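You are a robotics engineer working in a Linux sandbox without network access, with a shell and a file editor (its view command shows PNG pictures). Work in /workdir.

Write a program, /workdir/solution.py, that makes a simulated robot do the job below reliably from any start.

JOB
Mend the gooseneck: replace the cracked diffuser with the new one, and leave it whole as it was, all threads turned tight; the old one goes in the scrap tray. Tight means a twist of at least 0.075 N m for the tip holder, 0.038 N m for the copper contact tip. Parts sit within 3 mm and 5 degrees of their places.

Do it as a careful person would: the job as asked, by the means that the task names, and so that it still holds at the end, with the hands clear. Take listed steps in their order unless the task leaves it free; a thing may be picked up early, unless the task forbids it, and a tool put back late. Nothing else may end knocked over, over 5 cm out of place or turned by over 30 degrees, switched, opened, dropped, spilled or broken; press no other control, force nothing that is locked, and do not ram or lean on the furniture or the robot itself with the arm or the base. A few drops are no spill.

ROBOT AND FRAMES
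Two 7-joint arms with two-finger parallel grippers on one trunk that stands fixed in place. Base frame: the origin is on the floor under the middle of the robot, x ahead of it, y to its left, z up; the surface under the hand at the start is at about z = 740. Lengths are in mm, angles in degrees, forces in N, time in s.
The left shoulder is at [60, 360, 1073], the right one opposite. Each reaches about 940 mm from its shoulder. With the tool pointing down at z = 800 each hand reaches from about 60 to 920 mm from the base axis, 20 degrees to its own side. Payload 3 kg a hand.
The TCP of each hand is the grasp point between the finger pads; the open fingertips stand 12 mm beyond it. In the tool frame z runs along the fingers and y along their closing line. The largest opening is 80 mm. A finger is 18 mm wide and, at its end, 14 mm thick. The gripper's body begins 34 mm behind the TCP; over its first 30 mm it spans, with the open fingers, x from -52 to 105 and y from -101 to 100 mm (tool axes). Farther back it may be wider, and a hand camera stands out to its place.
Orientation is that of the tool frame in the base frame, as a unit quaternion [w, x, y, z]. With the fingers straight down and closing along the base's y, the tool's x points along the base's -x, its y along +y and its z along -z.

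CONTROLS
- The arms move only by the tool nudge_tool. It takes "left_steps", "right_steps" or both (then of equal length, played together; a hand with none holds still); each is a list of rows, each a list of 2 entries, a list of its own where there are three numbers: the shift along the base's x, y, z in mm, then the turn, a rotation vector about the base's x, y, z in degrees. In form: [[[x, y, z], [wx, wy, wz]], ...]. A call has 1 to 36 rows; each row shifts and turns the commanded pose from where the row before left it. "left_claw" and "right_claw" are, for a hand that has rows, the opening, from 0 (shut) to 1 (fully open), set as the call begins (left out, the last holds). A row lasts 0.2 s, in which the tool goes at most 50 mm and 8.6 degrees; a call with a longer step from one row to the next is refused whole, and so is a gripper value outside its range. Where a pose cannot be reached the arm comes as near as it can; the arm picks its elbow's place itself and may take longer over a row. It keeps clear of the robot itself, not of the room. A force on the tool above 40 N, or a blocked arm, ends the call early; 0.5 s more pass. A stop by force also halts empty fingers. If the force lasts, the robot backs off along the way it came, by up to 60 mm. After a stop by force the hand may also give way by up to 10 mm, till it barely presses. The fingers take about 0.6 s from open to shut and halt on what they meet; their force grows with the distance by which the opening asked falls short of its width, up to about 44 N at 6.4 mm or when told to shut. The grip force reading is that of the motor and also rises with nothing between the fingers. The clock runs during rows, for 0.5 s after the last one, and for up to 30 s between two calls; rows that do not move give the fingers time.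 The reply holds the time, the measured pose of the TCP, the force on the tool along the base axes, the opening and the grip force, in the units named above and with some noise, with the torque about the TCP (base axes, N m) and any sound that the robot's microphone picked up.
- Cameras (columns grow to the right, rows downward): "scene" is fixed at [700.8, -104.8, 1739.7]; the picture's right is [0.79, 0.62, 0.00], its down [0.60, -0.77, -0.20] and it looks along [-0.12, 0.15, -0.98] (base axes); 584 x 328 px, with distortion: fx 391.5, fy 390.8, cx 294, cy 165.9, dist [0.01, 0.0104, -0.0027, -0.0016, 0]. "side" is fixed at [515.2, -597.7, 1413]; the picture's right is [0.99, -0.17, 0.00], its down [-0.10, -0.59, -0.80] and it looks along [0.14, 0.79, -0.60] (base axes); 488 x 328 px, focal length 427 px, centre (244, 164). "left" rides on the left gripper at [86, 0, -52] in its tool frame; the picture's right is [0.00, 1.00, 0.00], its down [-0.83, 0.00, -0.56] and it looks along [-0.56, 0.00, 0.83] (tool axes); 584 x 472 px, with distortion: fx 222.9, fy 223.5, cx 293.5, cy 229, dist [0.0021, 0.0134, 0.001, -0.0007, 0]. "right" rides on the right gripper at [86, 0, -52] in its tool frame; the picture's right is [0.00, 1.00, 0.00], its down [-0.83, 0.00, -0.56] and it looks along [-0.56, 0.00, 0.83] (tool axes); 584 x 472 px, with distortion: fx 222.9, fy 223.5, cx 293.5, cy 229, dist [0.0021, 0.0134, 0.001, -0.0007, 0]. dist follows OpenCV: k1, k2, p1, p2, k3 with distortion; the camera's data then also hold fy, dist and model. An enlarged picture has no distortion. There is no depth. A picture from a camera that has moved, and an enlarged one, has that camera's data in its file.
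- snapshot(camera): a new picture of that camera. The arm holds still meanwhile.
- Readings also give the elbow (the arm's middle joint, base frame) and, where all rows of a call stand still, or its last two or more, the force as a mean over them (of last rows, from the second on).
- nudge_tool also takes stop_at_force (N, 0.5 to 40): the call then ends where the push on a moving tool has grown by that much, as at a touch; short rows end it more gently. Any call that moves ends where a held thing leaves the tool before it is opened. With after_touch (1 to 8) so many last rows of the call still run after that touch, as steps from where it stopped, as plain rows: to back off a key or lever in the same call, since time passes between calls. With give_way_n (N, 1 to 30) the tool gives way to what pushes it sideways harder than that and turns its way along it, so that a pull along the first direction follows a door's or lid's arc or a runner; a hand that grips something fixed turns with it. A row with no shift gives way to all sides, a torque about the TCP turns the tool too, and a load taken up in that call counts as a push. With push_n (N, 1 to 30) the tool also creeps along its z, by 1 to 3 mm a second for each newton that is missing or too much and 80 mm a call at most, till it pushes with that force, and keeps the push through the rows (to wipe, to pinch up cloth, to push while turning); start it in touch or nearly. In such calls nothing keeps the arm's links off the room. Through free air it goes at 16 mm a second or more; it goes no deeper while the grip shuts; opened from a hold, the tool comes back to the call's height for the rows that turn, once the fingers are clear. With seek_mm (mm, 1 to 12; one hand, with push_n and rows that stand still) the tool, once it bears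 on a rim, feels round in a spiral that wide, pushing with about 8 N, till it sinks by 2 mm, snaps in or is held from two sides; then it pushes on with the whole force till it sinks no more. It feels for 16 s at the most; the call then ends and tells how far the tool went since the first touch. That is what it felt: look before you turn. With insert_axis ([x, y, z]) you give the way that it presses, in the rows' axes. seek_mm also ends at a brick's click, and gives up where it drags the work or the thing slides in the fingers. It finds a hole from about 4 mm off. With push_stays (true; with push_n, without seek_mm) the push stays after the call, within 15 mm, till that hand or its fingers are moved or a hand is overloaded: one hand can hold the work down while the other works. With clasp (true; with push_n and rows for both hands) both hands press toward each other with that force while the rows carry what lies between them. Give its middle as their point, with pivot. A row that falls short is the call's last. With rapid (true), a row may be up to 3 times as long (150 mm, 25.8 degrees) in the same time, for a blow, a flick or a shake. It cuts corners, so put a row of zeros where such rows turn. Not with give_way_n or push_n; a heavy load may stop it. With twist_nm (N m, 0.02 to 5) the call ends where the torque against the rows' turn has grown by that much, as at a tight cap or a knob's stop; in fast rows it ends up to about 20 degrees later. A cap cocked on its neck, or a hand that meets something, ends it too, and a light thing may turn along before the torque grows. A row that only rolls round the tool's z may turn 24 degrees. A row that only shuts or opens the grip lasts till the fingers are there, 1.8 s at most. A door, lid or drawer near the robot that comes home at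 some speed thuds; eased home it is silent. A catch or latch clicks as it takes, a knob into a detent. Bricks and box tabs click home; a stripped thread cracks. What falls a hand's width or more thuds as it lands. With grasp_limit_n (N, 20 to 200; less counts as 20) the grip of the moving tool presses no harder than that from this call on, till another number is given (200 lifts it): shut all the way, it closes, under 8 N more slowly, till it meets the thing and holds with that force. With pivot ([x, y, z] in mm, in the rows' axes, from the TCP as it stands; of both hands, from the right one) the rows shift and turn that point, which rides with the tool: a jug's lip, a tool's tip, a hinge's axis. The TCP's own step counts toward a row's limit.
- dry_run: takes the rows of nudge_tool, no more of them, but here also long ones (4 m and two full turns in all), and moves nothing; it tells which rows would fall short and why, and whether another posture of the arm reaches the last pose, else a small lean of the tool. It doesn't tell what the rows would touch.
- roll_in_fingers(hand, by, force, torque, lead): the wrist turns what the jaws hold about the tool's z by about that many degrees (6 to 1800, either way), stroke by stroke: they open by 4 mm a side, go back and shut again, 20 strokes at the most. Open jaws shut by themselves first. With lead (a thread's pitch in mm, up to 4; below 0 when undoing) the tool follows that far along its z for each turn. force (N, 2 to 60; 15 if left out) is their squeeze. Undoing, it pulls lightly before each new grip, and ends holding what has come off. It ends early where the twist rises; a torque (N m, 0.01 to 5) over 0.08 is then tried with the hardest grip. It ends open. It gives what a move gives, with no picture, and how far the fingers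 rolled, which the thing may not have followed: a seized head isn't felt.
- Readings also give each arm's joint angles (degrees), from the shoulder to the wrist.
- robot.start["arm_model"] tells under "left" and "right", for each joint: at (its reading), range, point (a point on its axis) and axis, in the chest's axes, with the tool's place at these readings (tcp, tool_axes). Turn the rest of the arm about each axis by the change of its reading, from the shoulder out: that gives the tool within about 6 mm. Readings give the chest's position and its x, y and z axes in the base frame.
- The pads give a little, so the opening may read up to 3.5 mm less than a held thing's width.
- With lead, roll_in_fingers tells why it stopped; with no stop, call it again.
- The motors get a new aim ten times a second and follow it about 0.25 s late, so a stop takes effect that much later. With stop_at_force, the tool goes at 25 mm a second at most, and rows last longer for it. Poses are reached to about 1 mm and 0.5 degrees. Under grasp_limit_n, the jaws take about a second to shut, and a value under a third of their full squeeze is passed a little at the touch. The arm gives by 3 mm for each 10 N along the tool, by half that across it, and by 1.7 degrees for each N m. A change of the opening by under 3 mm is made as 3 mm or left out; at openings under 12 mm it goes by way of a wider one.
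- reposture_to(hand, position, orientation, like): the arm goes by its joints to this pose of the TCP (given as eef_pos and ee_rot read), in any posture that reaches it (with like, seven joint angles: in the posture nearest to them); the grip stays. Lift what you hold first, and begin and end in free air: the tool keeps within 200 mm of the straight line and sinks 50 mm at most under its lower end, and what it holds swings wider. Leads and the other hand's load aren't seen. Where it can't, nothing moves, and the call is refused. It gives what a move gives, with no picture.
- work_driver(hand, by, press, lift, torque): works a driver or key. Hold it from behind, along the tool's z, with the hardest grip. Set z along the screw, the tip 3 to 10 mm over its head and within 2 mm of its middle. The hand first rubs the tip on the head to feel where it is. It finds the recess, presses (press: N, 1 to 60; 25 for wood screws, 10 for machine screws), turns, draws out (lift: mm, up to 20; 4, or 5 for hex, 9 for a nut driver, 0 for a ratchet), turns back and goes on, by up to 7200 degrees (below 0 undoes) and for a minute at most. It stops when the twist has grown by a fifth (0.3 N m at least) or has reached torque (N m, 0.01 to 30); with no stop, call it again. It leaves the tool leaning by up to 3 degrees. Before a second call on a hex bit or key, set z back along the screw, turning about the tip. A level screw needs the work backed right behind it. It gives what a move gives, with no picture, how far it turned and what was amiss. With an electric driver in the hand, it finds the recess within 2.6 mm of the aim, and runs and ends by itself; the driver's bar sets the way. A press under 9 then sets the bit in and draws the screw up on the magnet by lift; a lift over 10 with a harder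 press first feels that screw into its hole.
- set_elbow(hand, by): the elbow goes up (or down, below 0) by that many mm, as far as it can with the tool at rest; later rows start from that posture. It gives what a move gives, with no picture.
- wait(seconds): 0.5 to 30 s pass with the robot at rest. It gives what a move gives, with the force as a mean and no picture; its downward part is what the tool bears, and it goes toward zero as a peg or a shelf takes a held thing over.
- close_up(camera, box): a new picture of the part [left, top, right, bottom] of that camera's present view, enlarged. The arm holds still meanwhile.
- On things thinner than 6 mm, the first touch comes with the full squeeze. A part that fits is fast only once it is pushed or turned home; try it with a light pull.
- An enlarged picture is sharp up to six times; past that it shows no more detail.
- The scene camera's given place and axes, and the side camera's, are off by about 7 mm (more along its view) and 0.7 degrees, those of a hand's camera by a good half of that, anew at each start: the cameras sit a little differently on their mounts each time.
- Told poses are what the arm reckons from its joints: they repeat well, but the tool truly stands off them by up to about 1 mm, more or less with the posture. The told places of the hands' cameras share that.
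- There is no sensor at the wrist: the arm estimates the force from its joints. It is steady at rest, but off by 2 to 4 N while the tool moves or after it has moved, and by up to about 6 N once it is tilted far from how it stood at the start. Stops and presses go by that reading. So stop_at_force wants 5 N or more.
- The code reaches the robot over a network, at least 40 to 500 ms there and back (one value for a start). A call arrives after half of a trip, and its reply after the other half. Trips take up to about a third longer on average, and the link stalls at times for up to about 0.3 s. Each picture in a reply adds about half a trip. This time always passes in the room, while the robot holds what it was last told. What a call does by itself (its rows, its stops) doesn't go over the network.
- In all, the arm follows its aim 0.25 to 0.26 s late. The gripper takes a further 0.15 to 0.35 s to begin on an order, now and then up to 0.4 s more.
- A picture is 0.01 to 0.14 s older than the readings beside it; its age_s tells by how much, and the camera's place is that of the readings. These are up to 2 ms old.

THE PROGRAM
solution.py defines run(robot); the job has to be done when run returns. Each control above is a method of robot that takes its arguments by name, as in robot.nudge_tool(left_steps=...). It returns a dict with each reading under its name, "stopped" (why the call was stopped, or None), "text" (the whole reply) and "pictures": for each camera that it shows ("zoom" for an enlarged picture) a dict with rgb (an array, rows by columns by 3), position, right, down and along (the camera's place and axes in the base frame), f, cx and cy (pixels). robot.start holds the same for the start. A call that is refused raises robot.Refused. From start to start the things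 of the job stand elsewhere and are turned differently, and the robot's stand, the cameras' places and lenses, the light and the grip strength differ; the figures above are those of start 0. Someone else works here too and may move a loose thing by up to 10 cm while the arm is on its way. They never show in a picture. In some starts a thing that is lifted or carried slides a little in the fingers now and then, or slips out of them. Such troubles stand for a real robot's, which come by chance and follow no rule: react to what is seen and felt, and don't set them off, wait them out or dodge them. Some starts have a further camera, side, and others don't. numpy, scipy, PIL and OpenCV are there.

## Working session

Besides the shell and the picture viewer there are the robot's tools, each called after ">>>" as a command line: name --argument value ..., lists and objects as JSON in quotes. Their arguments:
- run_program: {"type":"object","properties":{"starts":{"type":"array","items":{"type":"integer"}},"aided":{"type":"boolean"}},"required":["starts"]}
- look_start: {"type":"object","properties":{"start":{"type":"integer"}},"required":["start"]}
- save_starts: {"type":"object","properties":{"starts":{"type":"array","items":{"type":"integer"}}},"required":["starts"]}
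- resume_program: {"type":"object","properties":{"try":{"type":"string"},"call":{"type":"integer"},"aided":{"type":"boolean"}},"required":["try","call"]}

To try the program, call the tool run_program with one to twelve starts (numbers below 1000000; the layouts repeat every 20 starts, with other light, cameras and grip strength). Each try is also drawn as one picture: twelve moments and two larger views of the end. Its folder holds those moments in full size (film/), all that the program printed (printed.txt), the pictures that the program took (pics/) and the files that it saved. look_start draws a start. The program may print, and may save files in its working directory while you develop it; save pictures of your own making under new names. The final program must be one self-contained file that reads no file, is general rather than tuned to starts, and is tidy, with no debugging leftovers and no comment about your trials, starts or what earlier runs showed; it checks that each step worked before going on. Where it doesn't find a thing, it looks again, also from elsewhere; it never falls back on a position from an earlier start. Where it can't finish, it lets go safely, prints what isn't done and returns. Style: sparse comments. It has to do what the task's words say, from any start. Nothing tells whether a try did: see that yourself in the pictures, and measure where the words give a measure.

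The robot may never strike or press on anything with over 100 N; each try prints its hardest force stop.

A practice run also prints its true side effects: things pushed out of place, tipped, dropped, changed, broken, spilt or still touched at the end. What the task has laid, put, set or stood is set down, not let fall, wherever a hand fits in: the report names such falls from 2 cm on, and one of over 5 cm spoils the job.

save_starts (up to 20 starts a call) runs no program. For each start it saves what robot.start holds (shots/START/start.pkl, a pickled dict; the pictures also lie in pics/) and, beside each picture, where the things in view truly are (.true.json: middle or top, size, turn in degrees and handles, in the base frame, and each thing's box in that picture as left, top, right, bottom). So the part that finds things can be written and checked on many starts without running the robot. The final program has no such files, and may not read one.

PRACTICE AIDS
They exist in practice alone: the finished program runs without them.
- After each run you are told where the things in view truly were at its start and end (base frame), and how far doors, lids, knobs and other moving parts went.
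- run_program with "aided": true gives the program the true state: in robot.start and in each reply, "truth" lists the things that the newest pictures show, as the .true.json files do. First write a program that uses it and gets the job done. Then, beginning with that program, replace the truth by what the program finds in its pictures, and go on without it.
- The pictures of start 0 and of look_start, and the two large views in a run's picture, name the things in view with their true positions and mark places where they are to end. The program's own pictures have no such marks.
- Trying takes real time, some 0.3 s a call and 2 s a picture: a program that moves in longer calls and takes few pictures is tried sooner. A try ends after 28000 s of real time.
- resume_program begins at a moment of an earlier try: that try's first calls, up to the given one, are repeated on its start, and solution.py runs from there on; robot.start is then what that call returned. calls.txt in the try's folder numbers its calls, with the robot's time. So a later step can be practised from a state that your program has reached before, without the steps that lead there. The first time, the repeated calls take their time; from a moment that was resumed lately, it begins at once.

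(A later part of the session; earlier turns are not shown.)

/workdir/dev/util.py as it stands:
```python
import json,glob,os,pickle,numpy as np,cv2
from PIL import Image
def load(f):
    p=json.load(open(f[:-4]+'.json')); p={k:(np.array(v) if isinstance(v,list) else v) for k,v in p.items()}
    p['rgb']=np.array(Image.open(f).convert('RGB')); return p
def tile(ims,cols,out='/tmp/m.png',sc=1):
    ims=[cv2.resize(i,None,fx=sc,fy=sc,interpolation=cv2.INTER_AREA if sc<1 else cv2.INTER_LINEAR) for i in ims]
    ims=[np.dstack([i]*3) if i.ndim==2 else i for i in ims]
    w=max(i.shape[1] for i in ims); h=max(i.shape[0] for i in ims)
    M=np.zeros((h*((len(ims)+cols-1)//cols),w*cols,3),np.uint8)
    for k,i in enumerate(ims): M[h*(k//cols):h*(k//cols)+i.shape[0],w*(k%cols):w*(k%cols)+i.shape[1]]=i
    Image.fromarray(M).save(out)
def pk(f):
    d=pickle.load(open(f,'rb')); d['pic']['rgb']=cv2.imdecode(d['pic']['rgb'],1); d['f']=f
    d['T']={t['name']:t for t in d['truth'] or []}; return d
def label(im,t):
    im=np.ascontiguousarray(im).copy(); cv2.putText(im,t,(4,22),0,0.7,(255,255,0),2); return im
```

```bash
cd /workdir && sed -n 300,600p src/f_job.py
```

```text
    def grasps(self, hand, part, stand):
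        shape = part.shape
        if part.upright:
            grip = part.middle + UP * (part.grip - shape.length / 2)
            ways = [(0 if part.flats is None else 0.4 * abs(wrap(yaw - part.flats, 60)), grip, yaw, pitch, part.width, 0)
                    for yaw, pitch in product(YAWS, (0,) if self.on_post(part) else (0, 15, -15, 30, -30))]
        else:
            ways = []
            for round_, skew, pitch, lift in product(range(-360, 361, 180), (0, 20, -20, 90), (32, 16, 0, -25, -40, -52), (0, 7)):
                along = part.side_grip if skew == 0 else shape.length / 2
                if shape is DIFFUSER and (round_ % 360 == 0) == (pitch > 0):
                    along = shape.length - along
                width = shape.length * abs(np.sin(np.radians(skew))) + 2 * shape.radius * np.cos(np.radians(skew))
                ways.append((40 * bool(skew) + 15 * lift, part.foot + along * part.axis,
                             bearing(part.axis) + round_ + skew, pitch, width, lift))
        base = part.foot[2] + part.lowest(part.axis[2])
        for cost, tcp, yaw, pitch, width, lift in ways:
            axes = attitude(yaw, pitch)
            tcp = at_height(tcp, max(tcp[2], base + 1.5 - (hand_points(0)[len(HAND_BODY):] @ axes[2]).min()) + lift)
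            if not hand.reaches(tcp, yaw, pitch) or part.obstacle().distance(tcp + HAND_BODY @ axes.T).min() < 2:
                continue
            cost += part.resting((part.foot - tcp) @ axes, part.axis @ axes, stand)[0] + 0.1 * abs(pitch)
            cost += 80 * (part.upright and pitch != 0)
            cost += 150 * sum(np.linalg.norm(np.r_[tcp, yaw, pitch] - failed) < 15 for failed in part.failed_grasps)
            for margin in (24, 10):
                if width + margin <= 80:
                    yield cost + (24 - margin), tcp, yaw, pitch, width + margin

    def grasp(self, hand, part, tcp, yaw, pitch, opening):
        mounted, before, length = self.on_post(part), part.middle, part.shape.length
        self.travel(hand, tcp, yaw, pitch, opening)
        hand.move(at_height(tcp, max(tcp[2] + 30, part.obstacle().top + 28)), yaw, pitch)
        if mounted:
            seen = self.examine_post(hand, part)
            tcp = at_height(hand.post, part.foot[2] + part.grip)
        else:
            view = hand.zoom(before, length / 2 + 18)
            seen = self.recognise(hand, view, part, *locate(view, part.shape, [(part.foot, part.axis)], 8, LOOSE))
            tcp = tcp + np.clip(part.middle - before, [-9, -9, -0.5], [9, 9, 3])
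        if not seen and (mounted or pitch == 0):
            part.lose(before)
            raise Trouble(f"the {part.name} is no longer where it was")
        blocked = hand.move(tcp + 8 * UP, yaw, pitch, 5, touch=8)
        if not blocked:
            hand.centre(np.zeros(3), tcp)
            hand.shift(UP * (tcp[2] - hand.pos[2]), 4, touch=8)
            part.held = hand.local(part.foot) * [1, 0 if part.upright else 1, 1], part.axis @ hand.axes
            if mounted and part is self.holder:
                self.unscrew(hand)
            else:
                hand.grip(0)
        if blocked or not part.width - 7 < hand.width < max(length, part.width) + 3:
            part.failed_grasps.append(np.r_[tcp, yaw, pitch])
            hand.grip(opening)
            raise Trouble(f"the fingers missed the {part.name}")
        hand.holding, part.foot = part, None
        hand.shift(20 * UP, 4)
        if mounted:
            hand.shift(UP * (self.floor + (TIP_HEIGHT if part is self.nozzle else self.holder.entry) + part.grip + 8 - hand.pos[2]))
        self.rise(hand)

    def unscrew(self, hand):
        for force in (25, 25, 25, 45, 45):
            if "come off" in hand.roll(by=-1800, lead=-1, force=force)[1]:
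                return
        raise Trouble("the tip holder does not come off")

    def fetch(self, part, hand, straight=False):
        """Ends with the part in this hand; a lying or far one is first stood where that hand can take it from above."""
        for _ in range(5):
            self.find(part, hand)
            for taker in (hand, self.other(hand)):
                way = self.choose(taker, part, self.grasps(taker, part, part is not self.old))
                if way:
                    break
            else:
                raise Trouble(f"no hand can get at the {part.name}")
            self.grasp(taker, part, *way)
            if taker is hand and not (straight and (way[2] != 0 or abs(part.held[1][2]) < 0.97)):
                return
            self.put_aside(taker, part, hand)
        raise Trouble(f"the {part.name} does not stay standing")

    def put_down(self, hand, part, spot):
        """Sets the held part down by touch; returns False if the hand has no room there."""
        self.inspect(hand, part)
        foot, axis = part.held
        _, pitch, height = part.resting(foot, axis, part is not self.old)
        ways = []
        for yaw in YAWS:
            axes = attitude(yaw, pitch)
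            outward = heading(hand.azimuth(spot))
            tcp = at_height(spot - axes @ (foot + axis * part.shape.length / 2), spot[2] + height)
            cost = 30 * outward @ (axes @ axis - axes[:, 2]) + 0.05 * abs(yaw - hand.azimuth(spot)) * (abs(pitch) < 20)
            ways.append((cost, tcp, yaw, pitch, min(80, hand.width + 18)))
        way = self.choose(hand, part, ways)
        if not way:
            return False
        tcp, yaw, pitch, opening = way
        self.travel(hand, tcp, yaw, pitch)
        hand.move(tcp + 18 * UP, yaw, pitch)
        if not hand.shift(-26 * UP, 3, touch=6) or hand.pos[2] > tcp[2] + 9:
            self.rise(hand)
            return False
        part.flats = yaw if part is self.holder and hand.width < 14.6 and abs(pitch) < 5 else None
        part.place(hand.world(foot), hand.axes @ axis)
        hand.grip(opening)
        hand.shift(25 * UP, 6)
        self.rise(hand)
        return True

    def free_spots(self, part, hands):
        """Places on the bench well away from everything, the nearest to the gooseneck first."""
        spots = at_height(self.post, self.floor) + block((-200, 100), (-400, 200), (0, 0), 25)
        costs = 0.2 * apart(spots, self.post + [-60, -60, 0])
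        for obstacle in self.obstacles(part):
            tall = obstacle.top > self.floor + 60
            costs += np.maximum(0, 110 + 40 * tall + 50 * (part is self.nozzle) - obstacle.distance(spots))
        for spot in spots[np.argsort(costs)]:
            if all(330 < apart(spot, hand.shoulder) < 730 for hand in hands) and all(apart(spot, bad) > 60 for bad in self.bad_spots):
                yield spot

    def put_aside(self, hand, part, taker=None):
        for _, spot in zip(range(6), self.free_spots(part, (hand, taker or hand))):
            self.travel(hand, spot, 10 * round(hand.azimuth(spot) / 10))
            if Plan(hand.look(), self.floor).plain(spot, 50) and self.put_down(hand, part, spot):
                if not self.examine(hand, part, part.middle):
                    self.find(part, hand)
                return
            self.bad_spots.append(spot)
        self.bad_spots = []
        raise Trouble(f"there is no room to put the {part.name} down")

    # The steps

    def take_off(self, part):
        self.find(part, self.main)
        if self.on_post(part):
            self.fetch(part, self.main)
            self.put_aside(self.main, part)

    def scrap(self, part):
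        hand = min(self.hands, key=lambda hand: apart(self.tray.centre, hand.shoulder))
        self.fetch(part, hand)
        for height in (CRUISE_HEIGHT, 360):
            self.travel(hand, self.tray.centre, 0, height=height)
            self.tray = Plan(hand.look(), self.floor + Tray.HEIGHT).tray() or self.tray
            if apart(self.tray.centre, hand.pos) < 60:
                break
        if not self.put_down(hand, part, at_height(self.tray.centre, self.floor + Tray.BOTTOM)):
            raise Trouble("the hand does not get into the tray")
        self.check_scrapped(part, hand)

    def check_scrapped(self, part, hand):
        self.find(part, hand)
        if self.tray.room(part.middle) < 0:
            raise Trouble(f"the {part.name} is not in the tray")

    def offer(self, hand, part, yaw):
        """Lowers the held part onto the post until it bears, and returns how high its foot then stands."""
        self.travel(hand, hand.post, yaw)
        heights = [TIP_HEIGHT + 5] * (part is self.nozzle) + [self.holder.entry + 6] * (part is not self.nozzle) + [part.entry + 2.5]
        probes = [np.zeros(3)] * 2 + [radius * heading(angle + 45 * radius) for radius in (0.8, 1.5) for angle in (0, 180, 90, 270)]
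        for stage, probe in enumerate([np.zeros(3)] * len(heights) + probes):
            if not self.inspect(hand, part):
                raise Trouble(f"the {part.name} is not to be made out in the fingers")
            foot, axis = part.held
            pitch = righting_pitch(axis)
            if abs(pitch) > (3 if part is self.holder else 12) or abs(foot[2] - part.grip) > 0.4 * part.grip:
                raise Trouble(f"the {part.name} has shifted in the fingers")
            if stage == 0:
                hand.move(at_height(hand.post, self.floor + heights[0] + 4) - attitude(yaw, pitch) @ foot, yaw, pitch)
                continue
            hand.centre(foot, hand.post + probe)
            goal = heights[stage] if stage < len(heights) else part.seat - 3
            touched = hand.shift(UP * (self.floor + goal - hand.world(foot)[2]), 3, touch=7)
            height = hand.world(foot)[2] - self.floor
            if stage >= len(heights) and height < part.entry - (0 if part is self.holder else 8):
                return height
            if touched:
                hand.shift(3 * UP)
        raise Trouble(f"the {part.name} does not go onto the post")

    def seated(self, part):
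        return self.on_post(part) and part.foot[2] < self.floor + part.seat + 1.3

    def let_go_and_check(self, hand, part):
        hand.grip(part.width + 24)
        hand.shift(UP * (self.floor + part.seat + part.shape.length + 30 - hand.pos[2]))
        if not self.examine_post(hand, part):
            part.lose(self.post)
        if not self.seated(part):
            raise Trouble(f"the {part.name} is not in its seat")

    def fit_diffuser(self, part):
        self.find(part, self.main)
        if not self.seated(part):
            self.fetch(part, self.main, straight=True)
            self.offer(self.main, part, 0)
            self.let_go_and_check(self.main, part)

    def tighten(self, hand, force, torque, turns):
        rolled = 0.0
        while rolled < 360 * turns:
            angle, why = hand.roll(by=min(1800, 360 * turns), lead=1, force=force, torque=torque)
            rolled += max(angle, 30)
            if "torque asked for" in why:
                return
        raise Trouble("the thread does not come tight")

    def fit_holder(self, part):
        hand = self.main
        self.fetch(part, hand, straight=True)
        self.offer(hand, part, 180 * hand.sign)
        hand.move(hand.pos - 1.5 * UP, 0, 0)
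        hand.holding = None
        part.lose(self.post)
        self.tighten(hand, 25, HOLDER_TORQUE, 6)
        self.let_go_and_check(hand, part)

    def tighten_tip(self, part):
        hand = self.main
        self.travel(hand, hand.post, 0, opening=26)
        hand.move(at_height(hand.post, self.floor + TIP_HEIGHT + 16), 0, 0)
        hand.centre(np.zeros(3), hand.post)
        hand.shift(UP * (self.floor + TIP_HEIGHT - 9.5 - hand.pos[2]), 5, touch=8)
        self.tighten(hand, 45, TIP_TORQUE, 2)
        self.let_go_and_check(hand, part)

    def fit_nozzle(self, part):
        hand = self.main
        self.fetch(part, hand, straight=True)
        height = self.offer(hand, part, 0)
        hand.shift(UP * (part.seat - 12 - height), 2, touch=24)
        self.let_go_and_check(hand, part)

    def regroup(self):
        """Ends with both hands empty and up."""
        for hand in self.hands:
            for _ in range(3):
                try:
                    if not hand.holding and hand.pos[2] < self.cruise - 5 and hand.width > 4:
                        hand.grip(min(80, hand.width + 8))
                    self.rise(hand)
                    if hand.holding:
                        self.put_aside(hand, hand.holding)
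                    break
                except Trouble as trouble:
                    print(trouble)

    def attempt(self, step, subject):
        for _ in range(7):
            try:
                step(subject)
                return True
            except (Trouble, self.robot.Refused) as trouble:
                print(trouble)
                self.regroup()
                if isinstance(trouble, Lost):
                    break
        return False

    def steps(self):
        return [("look over the bench", lambda _: self.survey(), None),
                ("measure the gooseneck", lambda _: self.calibrate(self.main), None),
                ("measure it with the other hand", lambda _: self.calibrate(self.helper), None),
                ("take off the nozzle", self.take_off, self.nozzle),
                ("unscrew the tip holder", self.take_off, self.holder),
                ("put the cracked diffuser in the scrap tray", self.scrap, self.old),
                ("fit the new diffuser", self.fit_diffuser, self.new),
                ("screw the tip holder tight", self.fit_holder, self.holder),
                ("tighten the contact tip", self.tighten_tip, self.holder),
                ("push the nozzle home", self.fit_nozzle, self.nozzle)]

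    def mend(self, steps):
        undone = []
        for index, (words, step, subject) in enumerate(steps):
            if not self.attempt(step, subject):
                undone.append(words)
                if subject is not self.old or self.on_post(self.old):
                    undone += [words for words, _, _ in steps[index + 1:]]
                    break
        for hand in self.hands:
            self.attempt(self.withdraw, hand)
        print("Not done: " + "; ".join(undone) + "." if undone else "The gooseneck is mended.")


def run(robot):
    job = Job(robot)
    job.mend(job.steps())
```

```bash
cd /workdir && cat dev/spy2.py dev/lib.py dev/build.sh; ls runs/020_start2; wc runs/020_start2/log.txt
```

```text
import pickle as _pk, time as _time, os as _os, traceback as _tb, builtins as _bi
np.set_printoptions(precision=2, suppress=True, linewidth=200)
_LOG = open('log.txt', 'a', buffering=1)
def LOG(*a): _bi.print(*a, file=_LOG)
def print(*a): _bi.print(f'[{SPY.n}]', *a); LOG('!!!', *a)
SPY = None
class Spy:
    def __init__(s, robot, n=0):
        global SPY; SPY = s
        s._r = robot; s.start = robot.start; s.Refused = robot.Refused; s.n = n; s.truth = {}; s.last = robot.start; s.job = None; s.hook = None; s.pic = None
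        s.note(robot.start); _os.makedirs('d', exist_ok=True); _os.makedirs('st', exist_ok=True)
    def note(s, r):
        for t in r.get('truth') or []: s.truth[t['name']] = t
    def __getattr__(s, name):
        def f(**k):
            if s.hook: s.hook(name, k)
            r = getattr(s._r, name)(**k); s.n += 1; s.note(r)
            if name == 'dry_run': LOG(f'  {s.n} dry', r['text'][:200].replace('\n', ' | '))
            elif 'left_eef_pos' in r:
                s.last = r
                h = 'left' if ('left_steps' in k or k.get('hand') == 'left') else 'right'
                q = r[h + '_ee_rot']; R = Rotation.from_quat([q[1], q[2], q[3], q[0]]).as_matrix(); yaw = bearing(R[:, 1]) - 90
                ex = [l for l in r['text'].split('\n') if not l.startswith(('left_', 'right_', 'clock', 'chest', 'strokes', 'stops so far', 'truth')) and 'joints allow' not in l]
                ex = ' | '.join(ex).replace("the commanded pose now lies on the row's line, as far along as the tool got", '').replace('the force on the tool changed by as much as was asked', 'TOUCH')
                LOG(f"  {s.n} t{r['clock']:.0f} {name[:4]} {h[0]}", ' '.join(f'{a[-5:]}={round(float(b), 2)}' for a, b in k.items() if 'steps' not in a and a != 'hand'), r[h + '_eef_pos'],
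                    f"y{wrap(yaw):.1f} p{np.degrees(np.arctan2(R[:,2] @ heading(yaw), -R[2,2])):.1f} F{r[h+'_force']} w{r[h+'_grip_width']} g{r[h+'_gripper_force']:.0f}", ex)
            for c, p in r['pictures'].items():
                p = dict(p); p['rgb'] = cv2.imencode('.png', p['rgb'])[1]
                s.pic = dict(pic=p, cam=k.get('camera'), truth=r.get('truth'), state={a: b for a, b in s.last.items() if a not in ('pictures', 'arm_model', 'truth', 'text')}, fits=[])
                s.picfile = f'd/{s.n:03d}_{c}.pk'; s.save()
            return r
        return f
    def save(s): _pk.dump(s.pic, open(s.picfile, 'wb'))

def _wrap(obj, name, after=None, before=None):
    old = obj[name] if isinstance(obj, dict) else getattr(obj, name)
    def new(*a, **k):
        if before: before(*a, **k)
        r = old(*a, **k)
        if after: after(r, *a, **k)
        return r
    if isinstance(obj, dict): obj[name] = new
    else: setattr(obj, name, new)
_TN = {'nozzle': 'copper gas nozzle'}
def _tr(part):
    t = SPY.truth.get(_TN.get(part.name, part.name)); return f" TRUE {t['centre']} tilt {t['tilt']}" if t else ''
def _shape(s): return [k for k in ('NOZZLE', 'HOLDER', 'DIFFUSER', 'NOZZLE_MOUTH') if globals()[k] is s][0]
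def _loc(r, view, shape, *a, **k):
    SPY.pic['fits'].append((_shape(shape), r, view.eye, view.axes)); SPY.save(); LOG(f'      fit@{SPY.n}', _shape(shape), r[0], r[1], f'{r[2]:.2f}')
_wrap(globals(), 'locate', _loc)
def _rec(r, job, hand, view, part, foot, axis, share):
    tint = 0
    if share > 0.4:
        o = view.project(part.shape.contour(foot, axis, view.eye)[0]); m = cv2.fillConvexPoly(np.zeros(view.size[::-1], np.uint8), cv2.convexHull(o.astype(np.int32)), 1)
        tint = np.median(view.tones[m > 0], 0) - hand.table_tones
    LOG('      REC', part.name, r, f'{share:.2f}', 'tint', tint, 'foot_h %.1f' % (foot[2] - job.floor), _tr(part))
_wrap(Job, 'recognise', _rec)
_wrap(Job, 'inspect', lambda r, job, hand, part: LOG('      HELD', part.name, r, part.held[0], 'lean %.1f' % righting_pitch(part.held[1]), 'foot-post', hand.world(part.held[0]) - at_height(hand.post, job.floor), _tr(part)))
_wrap(Job, 'choose', lambda r, job, hand, part, ways: LOG('      WAY', hand.side, part.name, r))
_wrap(Job, 'calibrate', lambda r, job, hand: LOG('      CAL', hand.side, hand.post, hand.mount, 'floor %.2f' % job.floor))
_wrap(Job, 'survey', lambda r, job: LOG('      SURVEY', job.post, job.tray.centre, job.leaflet and (job.leaflet.centre, job.leaflet.yaw)))
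_wrap(Job, 'offer', lambda r, job, hand, part, yaw: LOG('      OFFER', part.name, r))
def _dump(job, step, subject):
    names = [w for w, s, u in job.steps() if s == step and u is subject]
    LOG('=== STEP', SPY.n, names or step.__name__)
    st = dict(job={k: getattr(job, k) for k in ('floor', 'post', 'bad_spots')}, tray=job.tray and (job.tray.centre, job.tray.yaw), leaflet=job.leaflet and (job.leaflet.centre, job.leaflet.yaw),
              hands=[{k: getattr(h, k) for k in ('mount', 'post', 'table_tones')} for h in job.hands], parts=[{k: getattr(p, k) for k in ('foot', 'axis', 'last_seen', 'flats')} for p in job.parts], start=START)
    _pk.dump(st, open(f'st/{SPY.n:03d}.pk', 'wb'))
_wrap(Job, 'attempt', before=_dump)
START = None
def make_job(robot, resume=None):
    global START
    if resume is None:
        START = {k: robot.start[k] for k in ('chest position', 'arm_model')}; START['pictures'] = {c: robot.start['pictures'][c] for c in ('left', 'right')}
        START['first'] = {k: v for k, v in robot.start.items() if k not in ('pictures', 'truth')}
        job = Job(Spy(robot))
    else:
        st = _pk.load(open(f'/workdir/runs/{resume[0]}/st/{resume[1]:03d}.pk', 'rb')); START = st['start']
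        spy = Spy(robot, resume[1]); now = robot.start; spy.start = dict(START['first'], pictures=START['pictures'])
        job = Job(spy); job.__dict__.update(st['job']); job.tray = Tray(*st['tray']); job.leaflet = st['leaflet'] and Leaflet(*st['leaflet'])
        if 'left_eef_pos' not in now: now = spy.wait(seconds=0.5)
        for h, s in zip(job.hands, st['hands']): h.__dict__.update(s); h.note(now)
        for p, s in zip(job.parts, st['parts']): p.__dict__.update(s)
    SPY.job = job
    return job
def run(robot):
    job = make_job(robot); job.mend(job.steps())
import sys; sys.path.insert(0,'dev')
from util import *
for f in sorted(glob.glob('src/[a-f]_*.py')): exec(compile(open(f).read(),f,'exec'))
RUNS=['016_start1']+['017_start%d'%i for i in (2,5,6,7,9,13)]
def draw(view,shape,foot,axis,col=(0,255,0),im=None,hidden=None,sc=1):
    im=cv2.resize(view.rgb,None,fx=sc,fy=sc,interpolation=cv2.INTER_CUBIC) if im is None else im
    p,t=shape.contour(foot,axis,view.eye,0.8)
    if hidden is not None: p=p[~hidden(p)]
    for u in view.project(p): cv2.circle(im,tuple(np.round((u+0.5)*sc-0.5).astype(int).tolist()),0,col,2 if sc>1 else 1)
    return im
def pose(d,side='right'):
    w,x,y,z=d['state'][side+'_ee_rot']; return np.array(d['state'][side+'_eef_pos']),Rotation.from_quat([x,y,z,w]).as_matrix()
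np.set_printoptions(precision=2,suppress=True,linewidth=170)
#!/bin/bash
cd /workdir; cat src/[a-f]_*.py dev/spy2.py "$@" > solution.py; python -c "import ast;ast.parse(open('solution.py').read())"; python -m pyflakes solution.py 2>/dev/null | grep -v redefin
calls.txt
d
film
film.png
log.txt
pics
printed.txt
solution.py
st
  515  7217 43830 runs/020_start2/log.txt
```

```bash
cd /workdir && sed -n 1,215p runs/020_start2/log.txt | cut -c1-230
```

```text
=== STEP 0 <lambda>
  1 t2 nudg r _claw=1.0 [600.3, -215.1, 1130.2] y0.1 p-0.1 F[-0.3, 1.1, -1.4] w80.0 g0 
  2 t3 nudg l _claw=1.0 [599.9, 215.5, 1130.0] y0.0 p-0.1 F[-0.5, -0.3, 1.7] w80.0 g0 
      fit@5 NOZZLE [656.73 -60.99 838.31] [0. 0. 1.] 0.81
      fit@5 NOZZLE [656.71 -61.   838.34] [0. 0. 1.] 0.81
      fit@6 DIFFUSER [785.42 -62.11 739.38] [ 0.01 -0.    1.  ] 0.93
      REC new diffuser True 0.93 tint [ 0.78 -0.05 -0.08] foot_h -0.6  TRUE [790.0, -61.0, 752.0] tilt 0
      SURVEY [656.71 -61.     0.  ] [672. 210.   0.] (array([1019.1 ,  -32.53,    0.  ]), np.float64(1.0))
=== STEP 6 <lambda>
  7 t8 nudg l  [419.9, 480.4, 1129.5] y0.0 p0.0 F[-1.0, -1.8, 1.2] w80.0 g0 
  8 t10 nudg r _claw=1.0 [656.6, -61.0, 1004.8] y0.0 p0.1 F[0.0, -0.3, 0.8] w80.0 g0 
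  9 t12 nudg r  [656.5, -61.1, 1005.8] y-0.1 p0.1 F[0.0, -0.5, 0.5] w80.0 g0 
      fit@10 NOZZLE_MOUTH [658.14 -60.2  921.42] [0. 0. 1.] 0.92
  11 t13 nudg r  [657.8, -60.6, 942.7] y-0.1 p0.1 F[1.1, 0.8, 0.8] w80.0 g0 
      fit@12 NOZZLE_MOUTH [659.2  -60.28 920.68] [0. 0. 1.] 0.90
  13 t17 nudg r  [659.1, -60.6, 943.5] y90.1 p-0.3 F[0.4, 1.9, -0.9] w80.0 g0 
      fit@14 NOZZLE_MOUTH [660.31 -60.39 920.98] [0. 0. 1.] 0.88
  15 t21 nudg r  [658.7, -60.3, 942.0] y179.9 p0.1 F[0.5, 1.5, 0.0] w80.0 g0 
      fit@16 NOZZLE_MOUTH [659.98 -58.9  920.93] [0. 0. 1.] 0.92
  17 t22 nudg r  [659.1, -60.3, 1005.9] y-179.8 p-0.2 F[0.7, 0.5, -0.7] w80.0 g0 
      fit@18 NOZZLE_MOUTH [660.8  -58.59 921.34] [0. 0. 1.] 0.95
  19 t28 nudg r _claw=0.0 [659.4, -59.9, 948.2] y-0.1 p-0.0 F[-0.1, 1.6, -0.5] w0.0 g31 
  20 t31 nudg r force=6.0 [659.5, -60.1, 933.5] y-0.0 p-0.1 F[0.3, 0.6, 0.0] w0.0 g31 stopped in row 11 (right hand): TOUCH; 
  21 t32 nudg r  [659.5, -59.8, 953.3] y0.0 p0.0 F[0.8, 0.9, -1.6] w0.0 g31 
      CAL right [659.52 -59.53   0.  ] [ 0.7  -0.07  0.6  -0.38  0.04  0.09] floor 740.50
=== STEP 21 <lambda>
  22 t34 nudg r  [659.4, -60.8, 1006.0] y0.0 p0.0 F[-0.3, -0.4, -0.5] w0.0 g30 
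  23 t37 nudg r  [420.6, -479.0, 1130.0] y-0.3 p0.2 F[0.6, 3.6, -1.1] w0.0 g31 
  24 t41 nudg l _claw=1.0 [659.0, -60.3, 1004.6] y-0.0 p-0.1 F[0.5, -1.9, 0.5] w80.0 g0 
  25 t42 nudg l  [660.2, -59.2, 1006.7] y0.0 p0.0 F[-0.8, -0.2, 0.2] w80.0 g0 
      fit@26 NOZZLE_MOUTH [657.52 -58.42 919.61] [0. 0. 1.] 0.88
  27 t44 nudg l  [657.3, -59.2, 941.1] y0.0 p0.0 F[-1.7, -1.4, -0.2] w80.0 g0 
      fit@28 NOZZLE_MOUTH [658.18 -58.19 919.34] [0. 0. 1.] 0.86
  29 t47 nudg l  [658.3, -57.6, 941.3] y-89.8 p-0.1 F[0.1, -1.7, 1.2] w80.0 g0 
      fit@30 NOZZLE_MOUTH [661.89 -55.93 919.41] [0. 0. 1.] 0.92
  31 t51 nudg l  [657.8, -59.4, 941.3] y179.9 p0.0 F[-1.0, -1.6, 0.6] w80.0 g0 
      fit@32 NOZZLE_MOUTH [664.37 -60.35 919.62] [0. 0. 1.] 0.94
  33 t53 nudg l  [658.4, -57.8, 1003.7] y-179.9 p0.0 F[0.2, -0.6, -1.8] w80.0 g0 
      fit@34 NOZZLE_MOUTH [664.54 -59.81 920.02] [0. 0. 1.] 0.93
      CAL left [660.83 -59.29   0.  ] [-1.58  3.35  0.71 -0.11  0.31  0.04] floor 740.50
=== STEP 34 ['take off the nozzle']
      WAY right nozzle (array([659.52, -59.53, 895.5 ]), 0, 0, 49.7)
  35 t59 nudg l  [419.6, 480.3, 1130.5] y0.0 p0.3 F[-0.8, 0.1, 0.0] w80.0 g0 
  36 t63 nudg r _claw=0.62 [659.8, -59.3, 1006.0] y0.0 p-0.1 F[-0.2, 1.6, -0.9] w49.6 g0 
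  37 t64 nudg r  [659.1, -59.6, 949.9] y-0.0 p-0.1 F[0.1, 2.3, -1.9] w49.6 g0 
      fit@38 NOZZLE [659.11 -59.07 837.33] [ 0.01 -0.    1.  ] 0.94
      REC nozzle True 0.94 tint [-0.36  0.6   0.41] foot_h 96.8  TRUE [660.0, -60.0, 879.0] tilt 0
  39 t67 nudg r force=8.0 [659.0, -59.9, 902.1] y-0.0 p0.1 F[1.7, 0.7, 0.7] w49.6 g0 
  40 t68 nudg r  [660.0, -59.3, 902.5] y-0.0 p0.1 F[1.2, 0.6, 0.3] w49.6 g0 
  41 t69 nudg r  [658.9, -59.8, 902.2] y-0.0 p0.1 F[1.4, 1.0, -0.4] w49.6 g0 
  42 t70 nudg r  [659.8, -59.4, 902.3] y-0.0 p0.1 F[1.0, 0.5, -0.4] w49.6 g0 
  43 t71 nudg r  [659.8, -59.5, 902.2] y-0.0 p0.1 F[0.9, 0.5, -0.5] w49.6 g0 
  44 t72 nudg r force=8.0 [659.9, -59.4, 896.0] y-0.0 p0.1 F[0.4, 1.1, 0.3] w49.6 g0 
  45 t73 nudg r _claw=0.0 [659.9, -59.5, 896.1] y-0.0 p0.2 F[0.2, 0.9, 0.5] w25.6 g40 
  46 t75 nudg r  [659.6, -59.4, 914.1] y-0.0 p0.1 F[-1.1, 1.5, -4.5] w25.4 g40 
  47 t78 nudg r  [659.3, -59.1, 988.2] y-0.0 p0.1 F[0.6, 1.3, -2.7] w25.4 g40 heard: pop
  48 t78 nudg r  [659.1, -59.2, 1005.2] y-0.0 p-0.1 F[1.2, 2.3, -2.0] w25.4 g40 
  49 t80 nudg r  [509.9, -209.8, 1005.8] y19.8 p0.4 F[0.9, 2.0, -2.0] w25.4 g40 
      fit@51 NOZZLE [ 509.97 -209.08  938.58] [-0.   -0.01  1.  ] 0.91
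      HELD nozzle True [ 0.15  0.33 67.22] lean 0.1 foot-post [-149.55 -149.55  198.08]  TRUE [510.0, -210.0, 980.0] tilt 1
      WAY right nozzle (array([ 509.59, -209.47,  807.83]), 20, np.float64(0.0), 43.4)
  52 t82 nudg r  [510.2, -209.6, 1005.4] y20.3 p-0.1 F[0.5, 1.9, -2.1] w25.4 g40 
  53 t84 nudg r  [509.1, -209.6, 826.0] y20.3 p0.0 F[0.4, 0.2, 1.6] w25.4 g40 
  54 t87 nudg r force=6.0 [509.0, -209.2, 807.3] y20.3 p0.0 F[-0.2, 0.5, 1.8] w25.4 g39 stopped in row 9 (right hand): TOUCH; 
  55 t88 nudg r _claw=0.54 [509.0, -209.1, 807.3] y20.3 p0.0 F[0.3, 0.7, 1.2] w43.5 g0 
  56 t90 nudg r  [508.9, -209.9, 832.0] y20.3 p0.0 F[0.8, 2.0, -1.7] w43.5 g0 
  57 t92 nudg r  [508.6, -209.2, 1005.9] y20.3 p0.0 F[0.8, 0.7, -1.8] w43.5 g0 
      fit@58 NOZZLE [ 507.14 -208.64  741.53] [ 0. -0.  1.] 0.88
      REC nozzle True 0.88 tint [-0.27  0.35  0.12] foot_h 1.0  TRUE [508.0, -209.0, 782.0] tilt 0
=== STEP 58 ['unscrew the tip holder']
      WAY right tip holder (array([659.52, -59.53, 895.5 ]), 20, 0, 39)
  59 t94 nudg r _claw=0.49 [659.5, -59.5, 1005.1] y20.0 p-0.2 F[-0.7, 0.8, -0.8] w39.5 g0 
  60 t96 nudg r  [659.6, -59.6, 949.5] y19.9 p-0.0 F[0.2, 0.7, 0.6] w39.5 g0 
      fit@61 HOLDER [659.18 -59.88 879.98] [ 0. -0.  1.] 0.90
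      REC tip holder True 0.90 tint [-0.2   0.7   0.81] foot_h 139.5  TRUE [660.0, -60.0, 888.0] tilt 0
  62 t99 nudg r force=8.0 [659.9, -59.7, 903.2] y19.9 p0.1 F[-0.2, 1.3, 0.8] w39.5 g0 
  63 t100 nudg r  [659.9, -59.7, 903.4] y19.9 p0.1 F[-0.2, 1.4, 0.8] w39.5 g0 
  64 t101 nudg r  [659.9, -59.7, 903.3] y19.9 p0.1 F[-0.2, 1.4, 0.8] w39.5 g0 
  65 t102 nudg r  [658.4, -59.1, 903.4] y19.9 p0.1 F[0.2, 1.2, -0.4] w39.5 g0 
  66 t102 nudg r  [659.9, -59.5, 903.5] y19.9 p0.1 F[-0.8, 1.7, -0.8] w39.5 g0 
  67 t104 nudg r force=8.0 [659.8, -59.9, 895.0] y19.9 p0.1 F[-0.1, 0.3, 0.1] w39.5 g0 
  68 t170 roll r by=-1800.0 lead=-1.0 force=25.0 [659.7, -59.5, 897.7] y-120.3 p-0.4 F[1.2, 0.7, 0.5] w25.2 g0 fingers rolled: -940.0
  69 t215 roll r by=-1800.0 lead=-1.0 force=25.0 [659.4, -59.5, 904.7] y-120.0 p-0.5 F[-1.0, 1.2, -2.6] w13.7 g24 fingers rolled: -540.0 | stopped: it has come off its thread and is still held
  70 t217 nudg r  [659.3, -59.8, 925.0] y-120.0 p-0.5 F[-0.7, 1.7, -1.7] w13.4 g40 
  71 t218 nudg r  [659.3, -59.6, 909.8] y-120.0 p-0.5 F[0.0, 0.7, 1.8] w13.4 g40 
  72 t220 nudg r  [659.2, -60.4, 1006.2] y-120.0 p-0.5 F[0.1, -0.1, -2.6] w13.4 g40 
  73 t226 nudg r  [685.7, -233.6, 1005.7] y10.3 p-0.1 F[-0.3, 2.4, 0.2] w13.4 g40 
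      fit@75 HOLDER [ 685.15 -233.68  988.25] [ 0.01 -0.01  1.  ] 0.94
      HELD tip holder True [ 0.53 -0.05 17.45] lean 0.1 foot-post [  25.62 -174.15  247.75]  TRUE [685.0, -234.0, 997.0] tilt 0
      WAY right tip holder (array([ 684.98, -234.32,  757.99]), 10, np.float64(0.0), 31.4)
  76 t228 nudg r  [684.8, -234.0, 1005.4] y9.9 p-0.1 F[0.5, 2.1, 0.3] w13.4 g40 
  77 t230 nudg r  [684.8, -234.9, 776.3] y9.9 p0.3 F[0.3, 1.4, 0.5] w13.4 g39 
  78 t233 nudg r force=6.0 [685.7, -234.7, 757.9] y9.8 p0.2 F[-0.6, 1.5, 1.6] w13.4 g40 stopped in row 9 (right hand): TOUCH; 
  79 t234 nudg r _claw=0.39 [684.7, -235.2, 757.9] y9.8 p0.3 F[0.1, 1.2, 1.4] w31.5 g0 
  80 t236 nudg r  [685.0, -234.8, 783.4] y9.8 p0.3 F[1.3, 1.0, -1.5] w31.5 g0 
  81 t238 nudg r  [684.4, -235.0, 1005.3] y9.9 p0.3 F[0.3, -0.1, -1.8] w31.5 g0 
      fit@82 HOLDER [ 683.07 -234.48  741.49] [ 0. -0.  1.] 0.91
      REC tip holder True 0.91 tint [-0.16  0.56  0.74] foot_h 1.0  TRUE [684.0, -236.0, 749.0] tilt 0
=== STEP 82 ['put the cracked diffuser in the scrap tray']
      WAY left cracked diffuser (array([659.52, -59.53, 872.  ]), 0, 0, 42.8)
  83 t242 nudg r  [419.8, -479.4, 1129.6] y0.3 p-0.5 F[0.3, 2.3, -0.9] w31.5 g0 
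  84 t246 nudg l _claw=0.53 [659.6, -60.0, 1007.2] y-0.1 p0.1 F[-1.2, -0.3, 0.2] w43.0 g0 
  85 t249 nudg l  [658.8, -59.9, 906.6] y-0.1 p-0.1 F[-1.6, -2.7, 0.1] w43.0 g0 
      fit@86 DIFFUSER [661.13 -59.08 855.16] [ 0. -0.  1.] 0.88
      REC cracked diffuser True 0.88 tint [0.05 0.32 0.21] foot_h 114.7  TRUE [660.0, -60.0, 867.0] tilt 0
  87 t251 nudg l force=8.0 [660.8, -59.4, 878.7] y-0.1 p-0.2 F[-0.7, 0.6, -0.2] w43.0 g0 
  88 t252 nudg l force=8.0 [661.0, -59.6, 871.7] y-0.1 p-0.1 F[0.1, -0.6, 1.6] w43.0 g0 
  89 t254 nudg l _claw=0.0 [661.1, -59.4, 871.6] y-0.1 p-0.1 F[0.1, -0.6, 1.6] w18.3 g40 
  90 t256 nudg l  [661.0, -59.3, 891.2] y-0.1 p-0.1 F[-0.2, 1.8, 0.5] w18.3 g40 
  91 t257 nudg l  [660.9, -59.3, 910.7] y-0.1 p-0.1 F[1.7, -1.9, -0.5] w18.3 g40 
  92 t259 nudg l  [660.9, -59.1, 1005.5] y-0.1 p-0.1 F[0.7, -0.7, -0.6] w18.3 g40 
  93 t261 nudg l  [671.6, 210.0, 1005.3] y0.3 p0.1 F[-0.2, -1.3, -0.3] w18.3 g40 
      fit@95 DIFFUSER [672.1  210.89 989.3 ] [ 0. -0.  1.] 0.83
      HELD cracked diffuser True [-0.48  0.92 16.  ] lean 0.1 foot-post [ 11.27 270.17 248.8 ]  TRUE [671.0, 210.0, 1001.0] tilt 0
      WAY left cracked diffuser (array([675.99, 209.13, 760.54]), 0, np.float64(0.0), 36.3)
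  96 t263 nudg l  [676.4, 209.3, 1005.2] y-0.2 p-0.3 F[-1.4, -0.3, 0.9] w18.3 g40 
  97 t265 nudg l  [675.7, 209.2, 778.8] y-0.0 p0.3 F[-1.2, 0.4, 1.3] w18.3 g40 
  98 t268 nudg l force=6.0 [676.6, 209.3, 760.4] y-0.0 p0.3 F[-1.3, 0.4, -0.4] w18.3 g40 stopped in row 9 (left hand): TOUCH; 
  99 t269 nudg l _claw=0.45 [676.6, 209.3, 760.4] y-0.0 p0.3 F[-1.5, 0.3, -0.7] w36.3 g0 
  100 t271 nudg l  [676.1, 209.7, 785.3] y-0.0 p0.3 F[-1.2, 0.4, 0.6] w36.3 g0 
  101 t273 nudg l  [675.8, 209.3, 1005.0] y0.0 p0.3 F[1.1, -0.6, 0.7] w36.3 g0 
  102 t274 nudg l _claw=1.0 [658.0, 214.6, 1005.8] y-13.6 p-0.1 F[-0.7, -1.5, -0.7] w79.6 g0 
      fit@103 DIFFUSER [675.86 209.76 744.52] [ 0. -0.  1.] 0.90
      REC cracked diffuser True 0.90 tint [-0.26  0.32  0.15] foot_h 4.0  TRUE [676.0, 209.0, 756.0] tilt 0
=== STEP 103 ['fit the new diffuser']
  104 t278 nudg l  [420.2, 479.7, 1131.1] y0.3 p0.2 F[2.1, 0.6, 1.7] w79.6 g0 
  105 t282 nudg r _claw=1.0 [767.0, -70.1, 1005.7] y22.1 p-0.1 F[-0.2, 0.6, 1.2] w80.0 g0 
      fit@106 DIFFUSER [789.64 -60.24 739.96] [ 0. -0.  1.] 0.91
      REC new diffuser True 0.91 tint [ 0.92 -0.04 -0.06] foot_h -0.5  TRUE [790.0, -61.0, 752.0] tilt 0
  107 t283 nudg r _claw=1.0 [771.7, -68.2, 1006.6] y22.1 p0.0 F[-0.7, 1.6, 0.1] w80.0 g0 
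      fit@108 DIFFUSER [789.59 -60.2  739.51] [ 0.01 -0.    1.  ] 0.90
      REC new diffuser True 0.90 tint [ 0.75 -0.04 -0.05] foot_h -1.0  TRUE [790.0, -61.0, 752.0] tilt 0
  109 dry every row is in reach
      WAY right new diffuser (array([789.65, -60.21, 755.51]), 140, -15, 42.8)
  110 t288 nudg r _claw=0.53 [789.6, -60.4, 1005.0] y140.3 p-15.1 F[2.1, 1.9, -0.3] w43.0 g0 
  111 t290 nudg r  [789.8, -59.9, 791.2] y140.2 p-14.9 F[0.4, 1.4, 1.2] w43.0 g0 
      fit@112 DIFFUSER [789.96 -61.09 740.33] [-0.  0.  1.] 0.93
      REC new diffuser True 0.93 tint [ 0.48 -0.01  0.04] foot_h -0.2  TRUE [790.0, -61.0, 752.0] tilt 0
  113 t292 nudg r force=8.0 [789.2, -61.8, 764.3] y140.2 p-14.9 F[1.2, 2.7, 1.2] w43.0 g0 
  114 t293 nudg r  [790.2, -61.2, 764.1] y140.2 p-14.9 F[0.5, 2.2, 0.5] w43.0 g0 
  115 t294 nudg r  [790.3, -61.3, 764.4] y140.2 p-14.9 F[0.4, 2.1, 0.5] w43.0 g0 
  116 t295 nudg r  [790.3, -61.3, 764.3] y140.2 p-14.9 F[0.5, 2.0, 0.4] w43.0 g0 
  117 t296 nudg r  [789.8, -60.2, 764.2] y140.2 p-14.9 F[0.9, 1.7, 0.2] w43.0 g0 
  118 t297 nudg r force=8.0 [789.4, -60.5, 756.3] y140.2 p-14.9 F[0.1, 1.7, 0.7] w43.0 g0 
  119 t299 nudg r _claw=0.0 [789.3, -60.7, 756.0] y140.2 p-14.9 F[0.1, 1.8, 0.8] w18.3 g40 
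  120 t301 nudg r  [789.3, -60.4, 776.4] y140.2 p-14.9 F[0.1, 1.6, -1.4] w18.3 g40 
  121 t303 nudg r  [789.5, -60.8, 1006.1] y140.2 p-14.9 F[-0.2, 1.4, -2.0] w18.3 g40 
  122 t307 nudg r  [484.2, -34.2, 1005.3] y39.7 p-0.2 F[1.4, 0.1, -0.4] w18.3 g40 
      fit@124 DIFFUSER [487.04 -32.03 990.36] [-0.19 -0.16  0.97] 0.85
      HELD new diffuser True [-3.62 -0.2  14.92] lean -14.7 foot-post [-172.48   27.5   249.86]  TRUE [485.0, -34.0, 1001.0] tilt 15
  125 dry every row is in reach
      WAY right new diffuser (array([484.28, -34.72, 755.97]), 180, np.float64(-14.0), 36.3)
  126 t312 nudg r  [483.9, -34.7, 1005.1] y179.9 p-13.9 F[0.7, 1.3, -0.1] w18.3 g40 
  127 t314 nudg r  [484.1, -34.0, 774.6] y179.9 p-13.9 F[-1.1, 1.3, 0.0] w18.3 g40 
  128 t317 nudg r force=6.0 [484.1, -34.6, 755.8] y179.9 p-13.9 F[0.3, 0.4, 0.5] w18.3 g40 stopped in row 9 (right hand): TOUCH; 
  129 t319 nudg r _claw=0.45 [484.1, -34.6, 755.8] y179.9 p-13.9 F[0.5, 0.6, 0.0] w36.1 g0 
  130 t320 nudg r  [484.4, -34.4, 781.2] y179.9 p-13.9 F[0.3, 1.9, -1.5] w36.1 g0 
  131 t322 nudg r  [484.4, -34.5, 1005.6] y179.9 p-13.8 F[0.4, 2.5, -1.5] w36.1 g0 
      fit@132 DIFFUSER [484.67 -34.3  738.83] [-0.01 -0.01  1.  ] 0.88
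      REC new diffuser True 0.88 tint [0.08 0.   0.08] foot_h -1.7  TRUE [485.0, -35.0, 752.0] tilt 0
  133 t328 nudg r _claw=1.0 [468.0, -47.2, 1004.8] y37.4 p-0.1 F[-0.6, 2.1, -0.6] w79.8 g0 
      fit@134 DIFFUSER [483.82 -34.24 739.71] [ 0. -0.  1.] 0.93
      REC new diffuser True 0.93 tint [ 0.8  -0.01 -0.03] foot_h -0.8  TRUE [485.0, -35.0, 752.0] tilt 0
      WAY right new diffuser (array([483.86, -34.27, 755.71]), 40, 0, 42.8)
  135 t330 nudg r _claw=0.53 [483.9, -34.1, 1005.9] y40.3 p0.0 F[0.5, 0.5, 0.7] w42.8 g0 
  136 t332 nudg r  [484.2, -34.2, 790.9] y39.9 p-0.3 F[-0.2, 1.7, 0.8] w42.8 g0 
      fit@137 DIFFUSER [484.37 -34.49 740.64] [0.01 0.   1.  ] 0.93
      REC new diffuser True 0.93 tint [ 0.77 -0.02 -0.05] foot_h 0.1  TRUE [485.0, -35.0, 752.0] tilt 0
  138 t334 nudg r force=8.0 [484.2, -34.5, 765.1] y39.8 p0.1 F[0.1, 1.7, 1.7] w42.8 g0 
  139 t336 nudg r force=8.0 [484.7, -34.3, 756.6] y39.8 p0.3 F[0.5, 2.6, 0.8] w42.8 g0 
  140 t337 nudg r _claw=0.0 [484.7, -34.3, 756.4] y39.8 p0.3 F[0.4, 2.3, 0.9] w18.3 g41 
  141 t339 nudg r  [484.7, -34.2, 776.2] y39.8 p0.3 F[-1.3, 1.4, -2.4] w18.1 g40 
  142 t342 nudg r  [484.2, -33.9, 1005.9] y39.8 p0.1 F[-0.3, 1.7, -1.7] w18.1 g40 
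  143 t344 nudg r  [659.6, -59.5, 1005.3] y0.5 p0.0 F[-1.6, 0.9, -0.6] w18.1 g40 
      fit@144 DIFFUSER [659.49 -60.59 980.74] [0.01 0.04 1.  ] 0.81
      HELD new diffuser True [ 0.12 -1.14 24.56] lean 0.4 foot-post [ -0.03  -1.06 240.24]  TRUE [660.0, -61.0, 992.0] tilt 3
!!! the new diffuser has shifted in the fingers
  145 t346 nudg r  [484.0, -35.2, 1005.6] y39.8 p0.4 F[2.7, 1.0, 0.8] w18.1 g40 
      fit@147 DIFFUSER [484.58 -35.72 980.75] [-0.03  0.04  1.  ] 0.79
      HELD new diffuser True [ 0.05 -0.76 24.85] lean 0.5 foot-post [-174.94   23.81  240.25]  TRUE [485.0, -36.0, 992.0] tilt 3
      WAY right new diffuser (array([484.31, -34.37, 765.75]), 40, np.float64(0.0), 36.1)
  148 t348 nudg r  [484.8, -33.5, 1005.2] y40.2 p-0.4 F[1.7, 0.6, 0.6] w18.1 g40 
  149 t350 nudg r  [484.3, -34.6, 783.9] y39.6 p0.0 F[-0.6, 1.3, 2.3] w18.1 g40 
  150 t352 nudg r force=6.0 [484.9, -35.4, 765.0] y39.6 p0.0 F[1.5, 2.4, -0.4] w17.8 g40 stopped in row 9 (right hand): TOUCH; 
  151 t354 nudg r _claw=0.45 [485.0, -35.4, 765.0] y39.6 p0.0 F[1.5, 2.4, -0.4] w35.9 g0 
  152 t356 nudg r  [483.9, -35.2, 789.7] y39.6 p0.0 F[-0.2, 1.0, -2.5] w35.9 g0 
  153 t358 nudg r  [484.3, -35.6, 1005.9] y39.6 p0.2 F[-0.9, 1.2, -0.9] w35.9 g0 
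      fit@154 DIFFUSER [483.95 -34.98 739.63] [ 0.   -0.01  1.  ] 0.91
      REC new diffuser True 0.91 tint [ 0.73 -0.01 -0.03] foot_h -0.9  TRUE [485.0, -36.0, 752.0] tilt 0
  155 t360 nudg r _claw=1.0 [468.2, -46.4, 1005.9] y37.5 p-0.3 F[-0.4, 3.0, 0.3] w80.0 g0 
      fit@156 DIFFUSER [484.03 -35.13 740.02] [ 0. -0.  1.] 0.93
      REC new diffuser True 0.93 tint [ 0.69 -0.01 -0.03] foot_h -0.5  TRUE [485.0, -36.0, 752.0] tilt 0
  157 t361 nudg r _claw=1.0 [468.4, -47.8, 1005.7] y37.4 p0.0 F[-0.6, 2.9, 0.1] w80.0 g0 
      fit@158 DIFFUSER [484.12 -35.25 739.5 ] [ 0. -0.  1.] 0.93
      REC new diffuser True 0.93 tint [ 0.76 -0.01 -0.03] foot_h -1.0  TRUE [485.0, -36.0, 752.0] tilt 0
      WAY right new diffuser (array([484.17, -35.28, 755.5 ]), 40, 0, 42.8)
  159 t364 nudg r _claw=0.53 [483.4, -35.4, 1005.3] y40.3 p0.3 F[-0.6, -0.1, -0.3] w43.0 g0 
  160 t366 nudg r  [484.8, -34.7, 791.0] y39.7 p-0.2 F[0.0, 1.5, 0.7] w43.0 g0 
      fit@161 DIFFUSER [484.72 -35.41 740.51] [ 0. -0.  1.] 0.94
      REC new diffuser True 0.94 tint [ 0.82 -0.02 -0.04] foot_h 0.0  TRUE [485.0, -36.0, 752.0] tilt 0
  162 t368 nudg r force=8.0 [485.1, -35.0, 764.2] y40.1 p0.3 F[-0.7, 0.4, 0.8] w43.0 g0 
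  163 t369 nudg r  [484.3, -35.6, 764.3] y40.1 p0.3 F[-0.2, 0.7, 0.3] w43.0 g0 
  164 t370 nudg r  [485.3, -36.3, 764.2] y40.1 p0.3 F[-0.3, 0.9, 0.2] w43.0 g0 
  165 t371 nudg r  [484.5, -34.8, 764.4] y40.1 p0.3 F[0.1, 0.2, -0.6] w43.0 g0 
  166 t372 nudg r  [485.0, -35.8, 764.3] y40.1 p0.3 F[0.2, 0.3, -0.6] w43.0 g0 
  167 t373 nudg r force=8.0 [484.9, -35.9, 755.8] y40.1 p0.3 F[0.1, 0.8, -0.3] w43.0 g0 
  168 t374 nudg r _claw=0.0 [484.9, -35.8, 755.9] y40.1 p0.3 F[0.3, 0.9, -0.4] w18.3 g40 
  169 t376 nudg r  [485.1, -35.7, 776.2] y40.1 p0.3 F[-0.6, 0.2, -1.2] w18.3 g40 
  170 t378 nudg r  [484.5, -36.2, 950.5] y40.1 p0.3 F[0.5, 1.5, -0.9] w0.0 g31 heard: thud | stopped in row 6 (right hand): the held thing left the tool; the commanded pose is now the measured one
!!! the new diffuser slipped out of the fingers
  171 t379 nudg r  [484.6, -36.1, 1005.8] y40.2 p0.3 F[0.6, 0.3, -2.4] w0.0 g31 
  172 t382 wait r conds=2.0 [484.5, -36.2, 1005.6] y40.1 p0.3 F[0.3, 0.3, -2.3] w0.0 g31 
  173 t383 nudg r _claw=1.0 [468.3, -48.5, 1100.2] y37.1 p-0.1 F[0.2, 1.0, -0.6] w80.0 g0 
      fit@175 DIFFUSER [493.78 -73.64 751.57] [-0.31  0.95 -0.02] 0.88
      REC new diffuser True 0.88 tint [ 0.89 -0.   -0.02] foot_h 11.1  TRUE [492.0, -63.0, 749.0] tilt 90
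```

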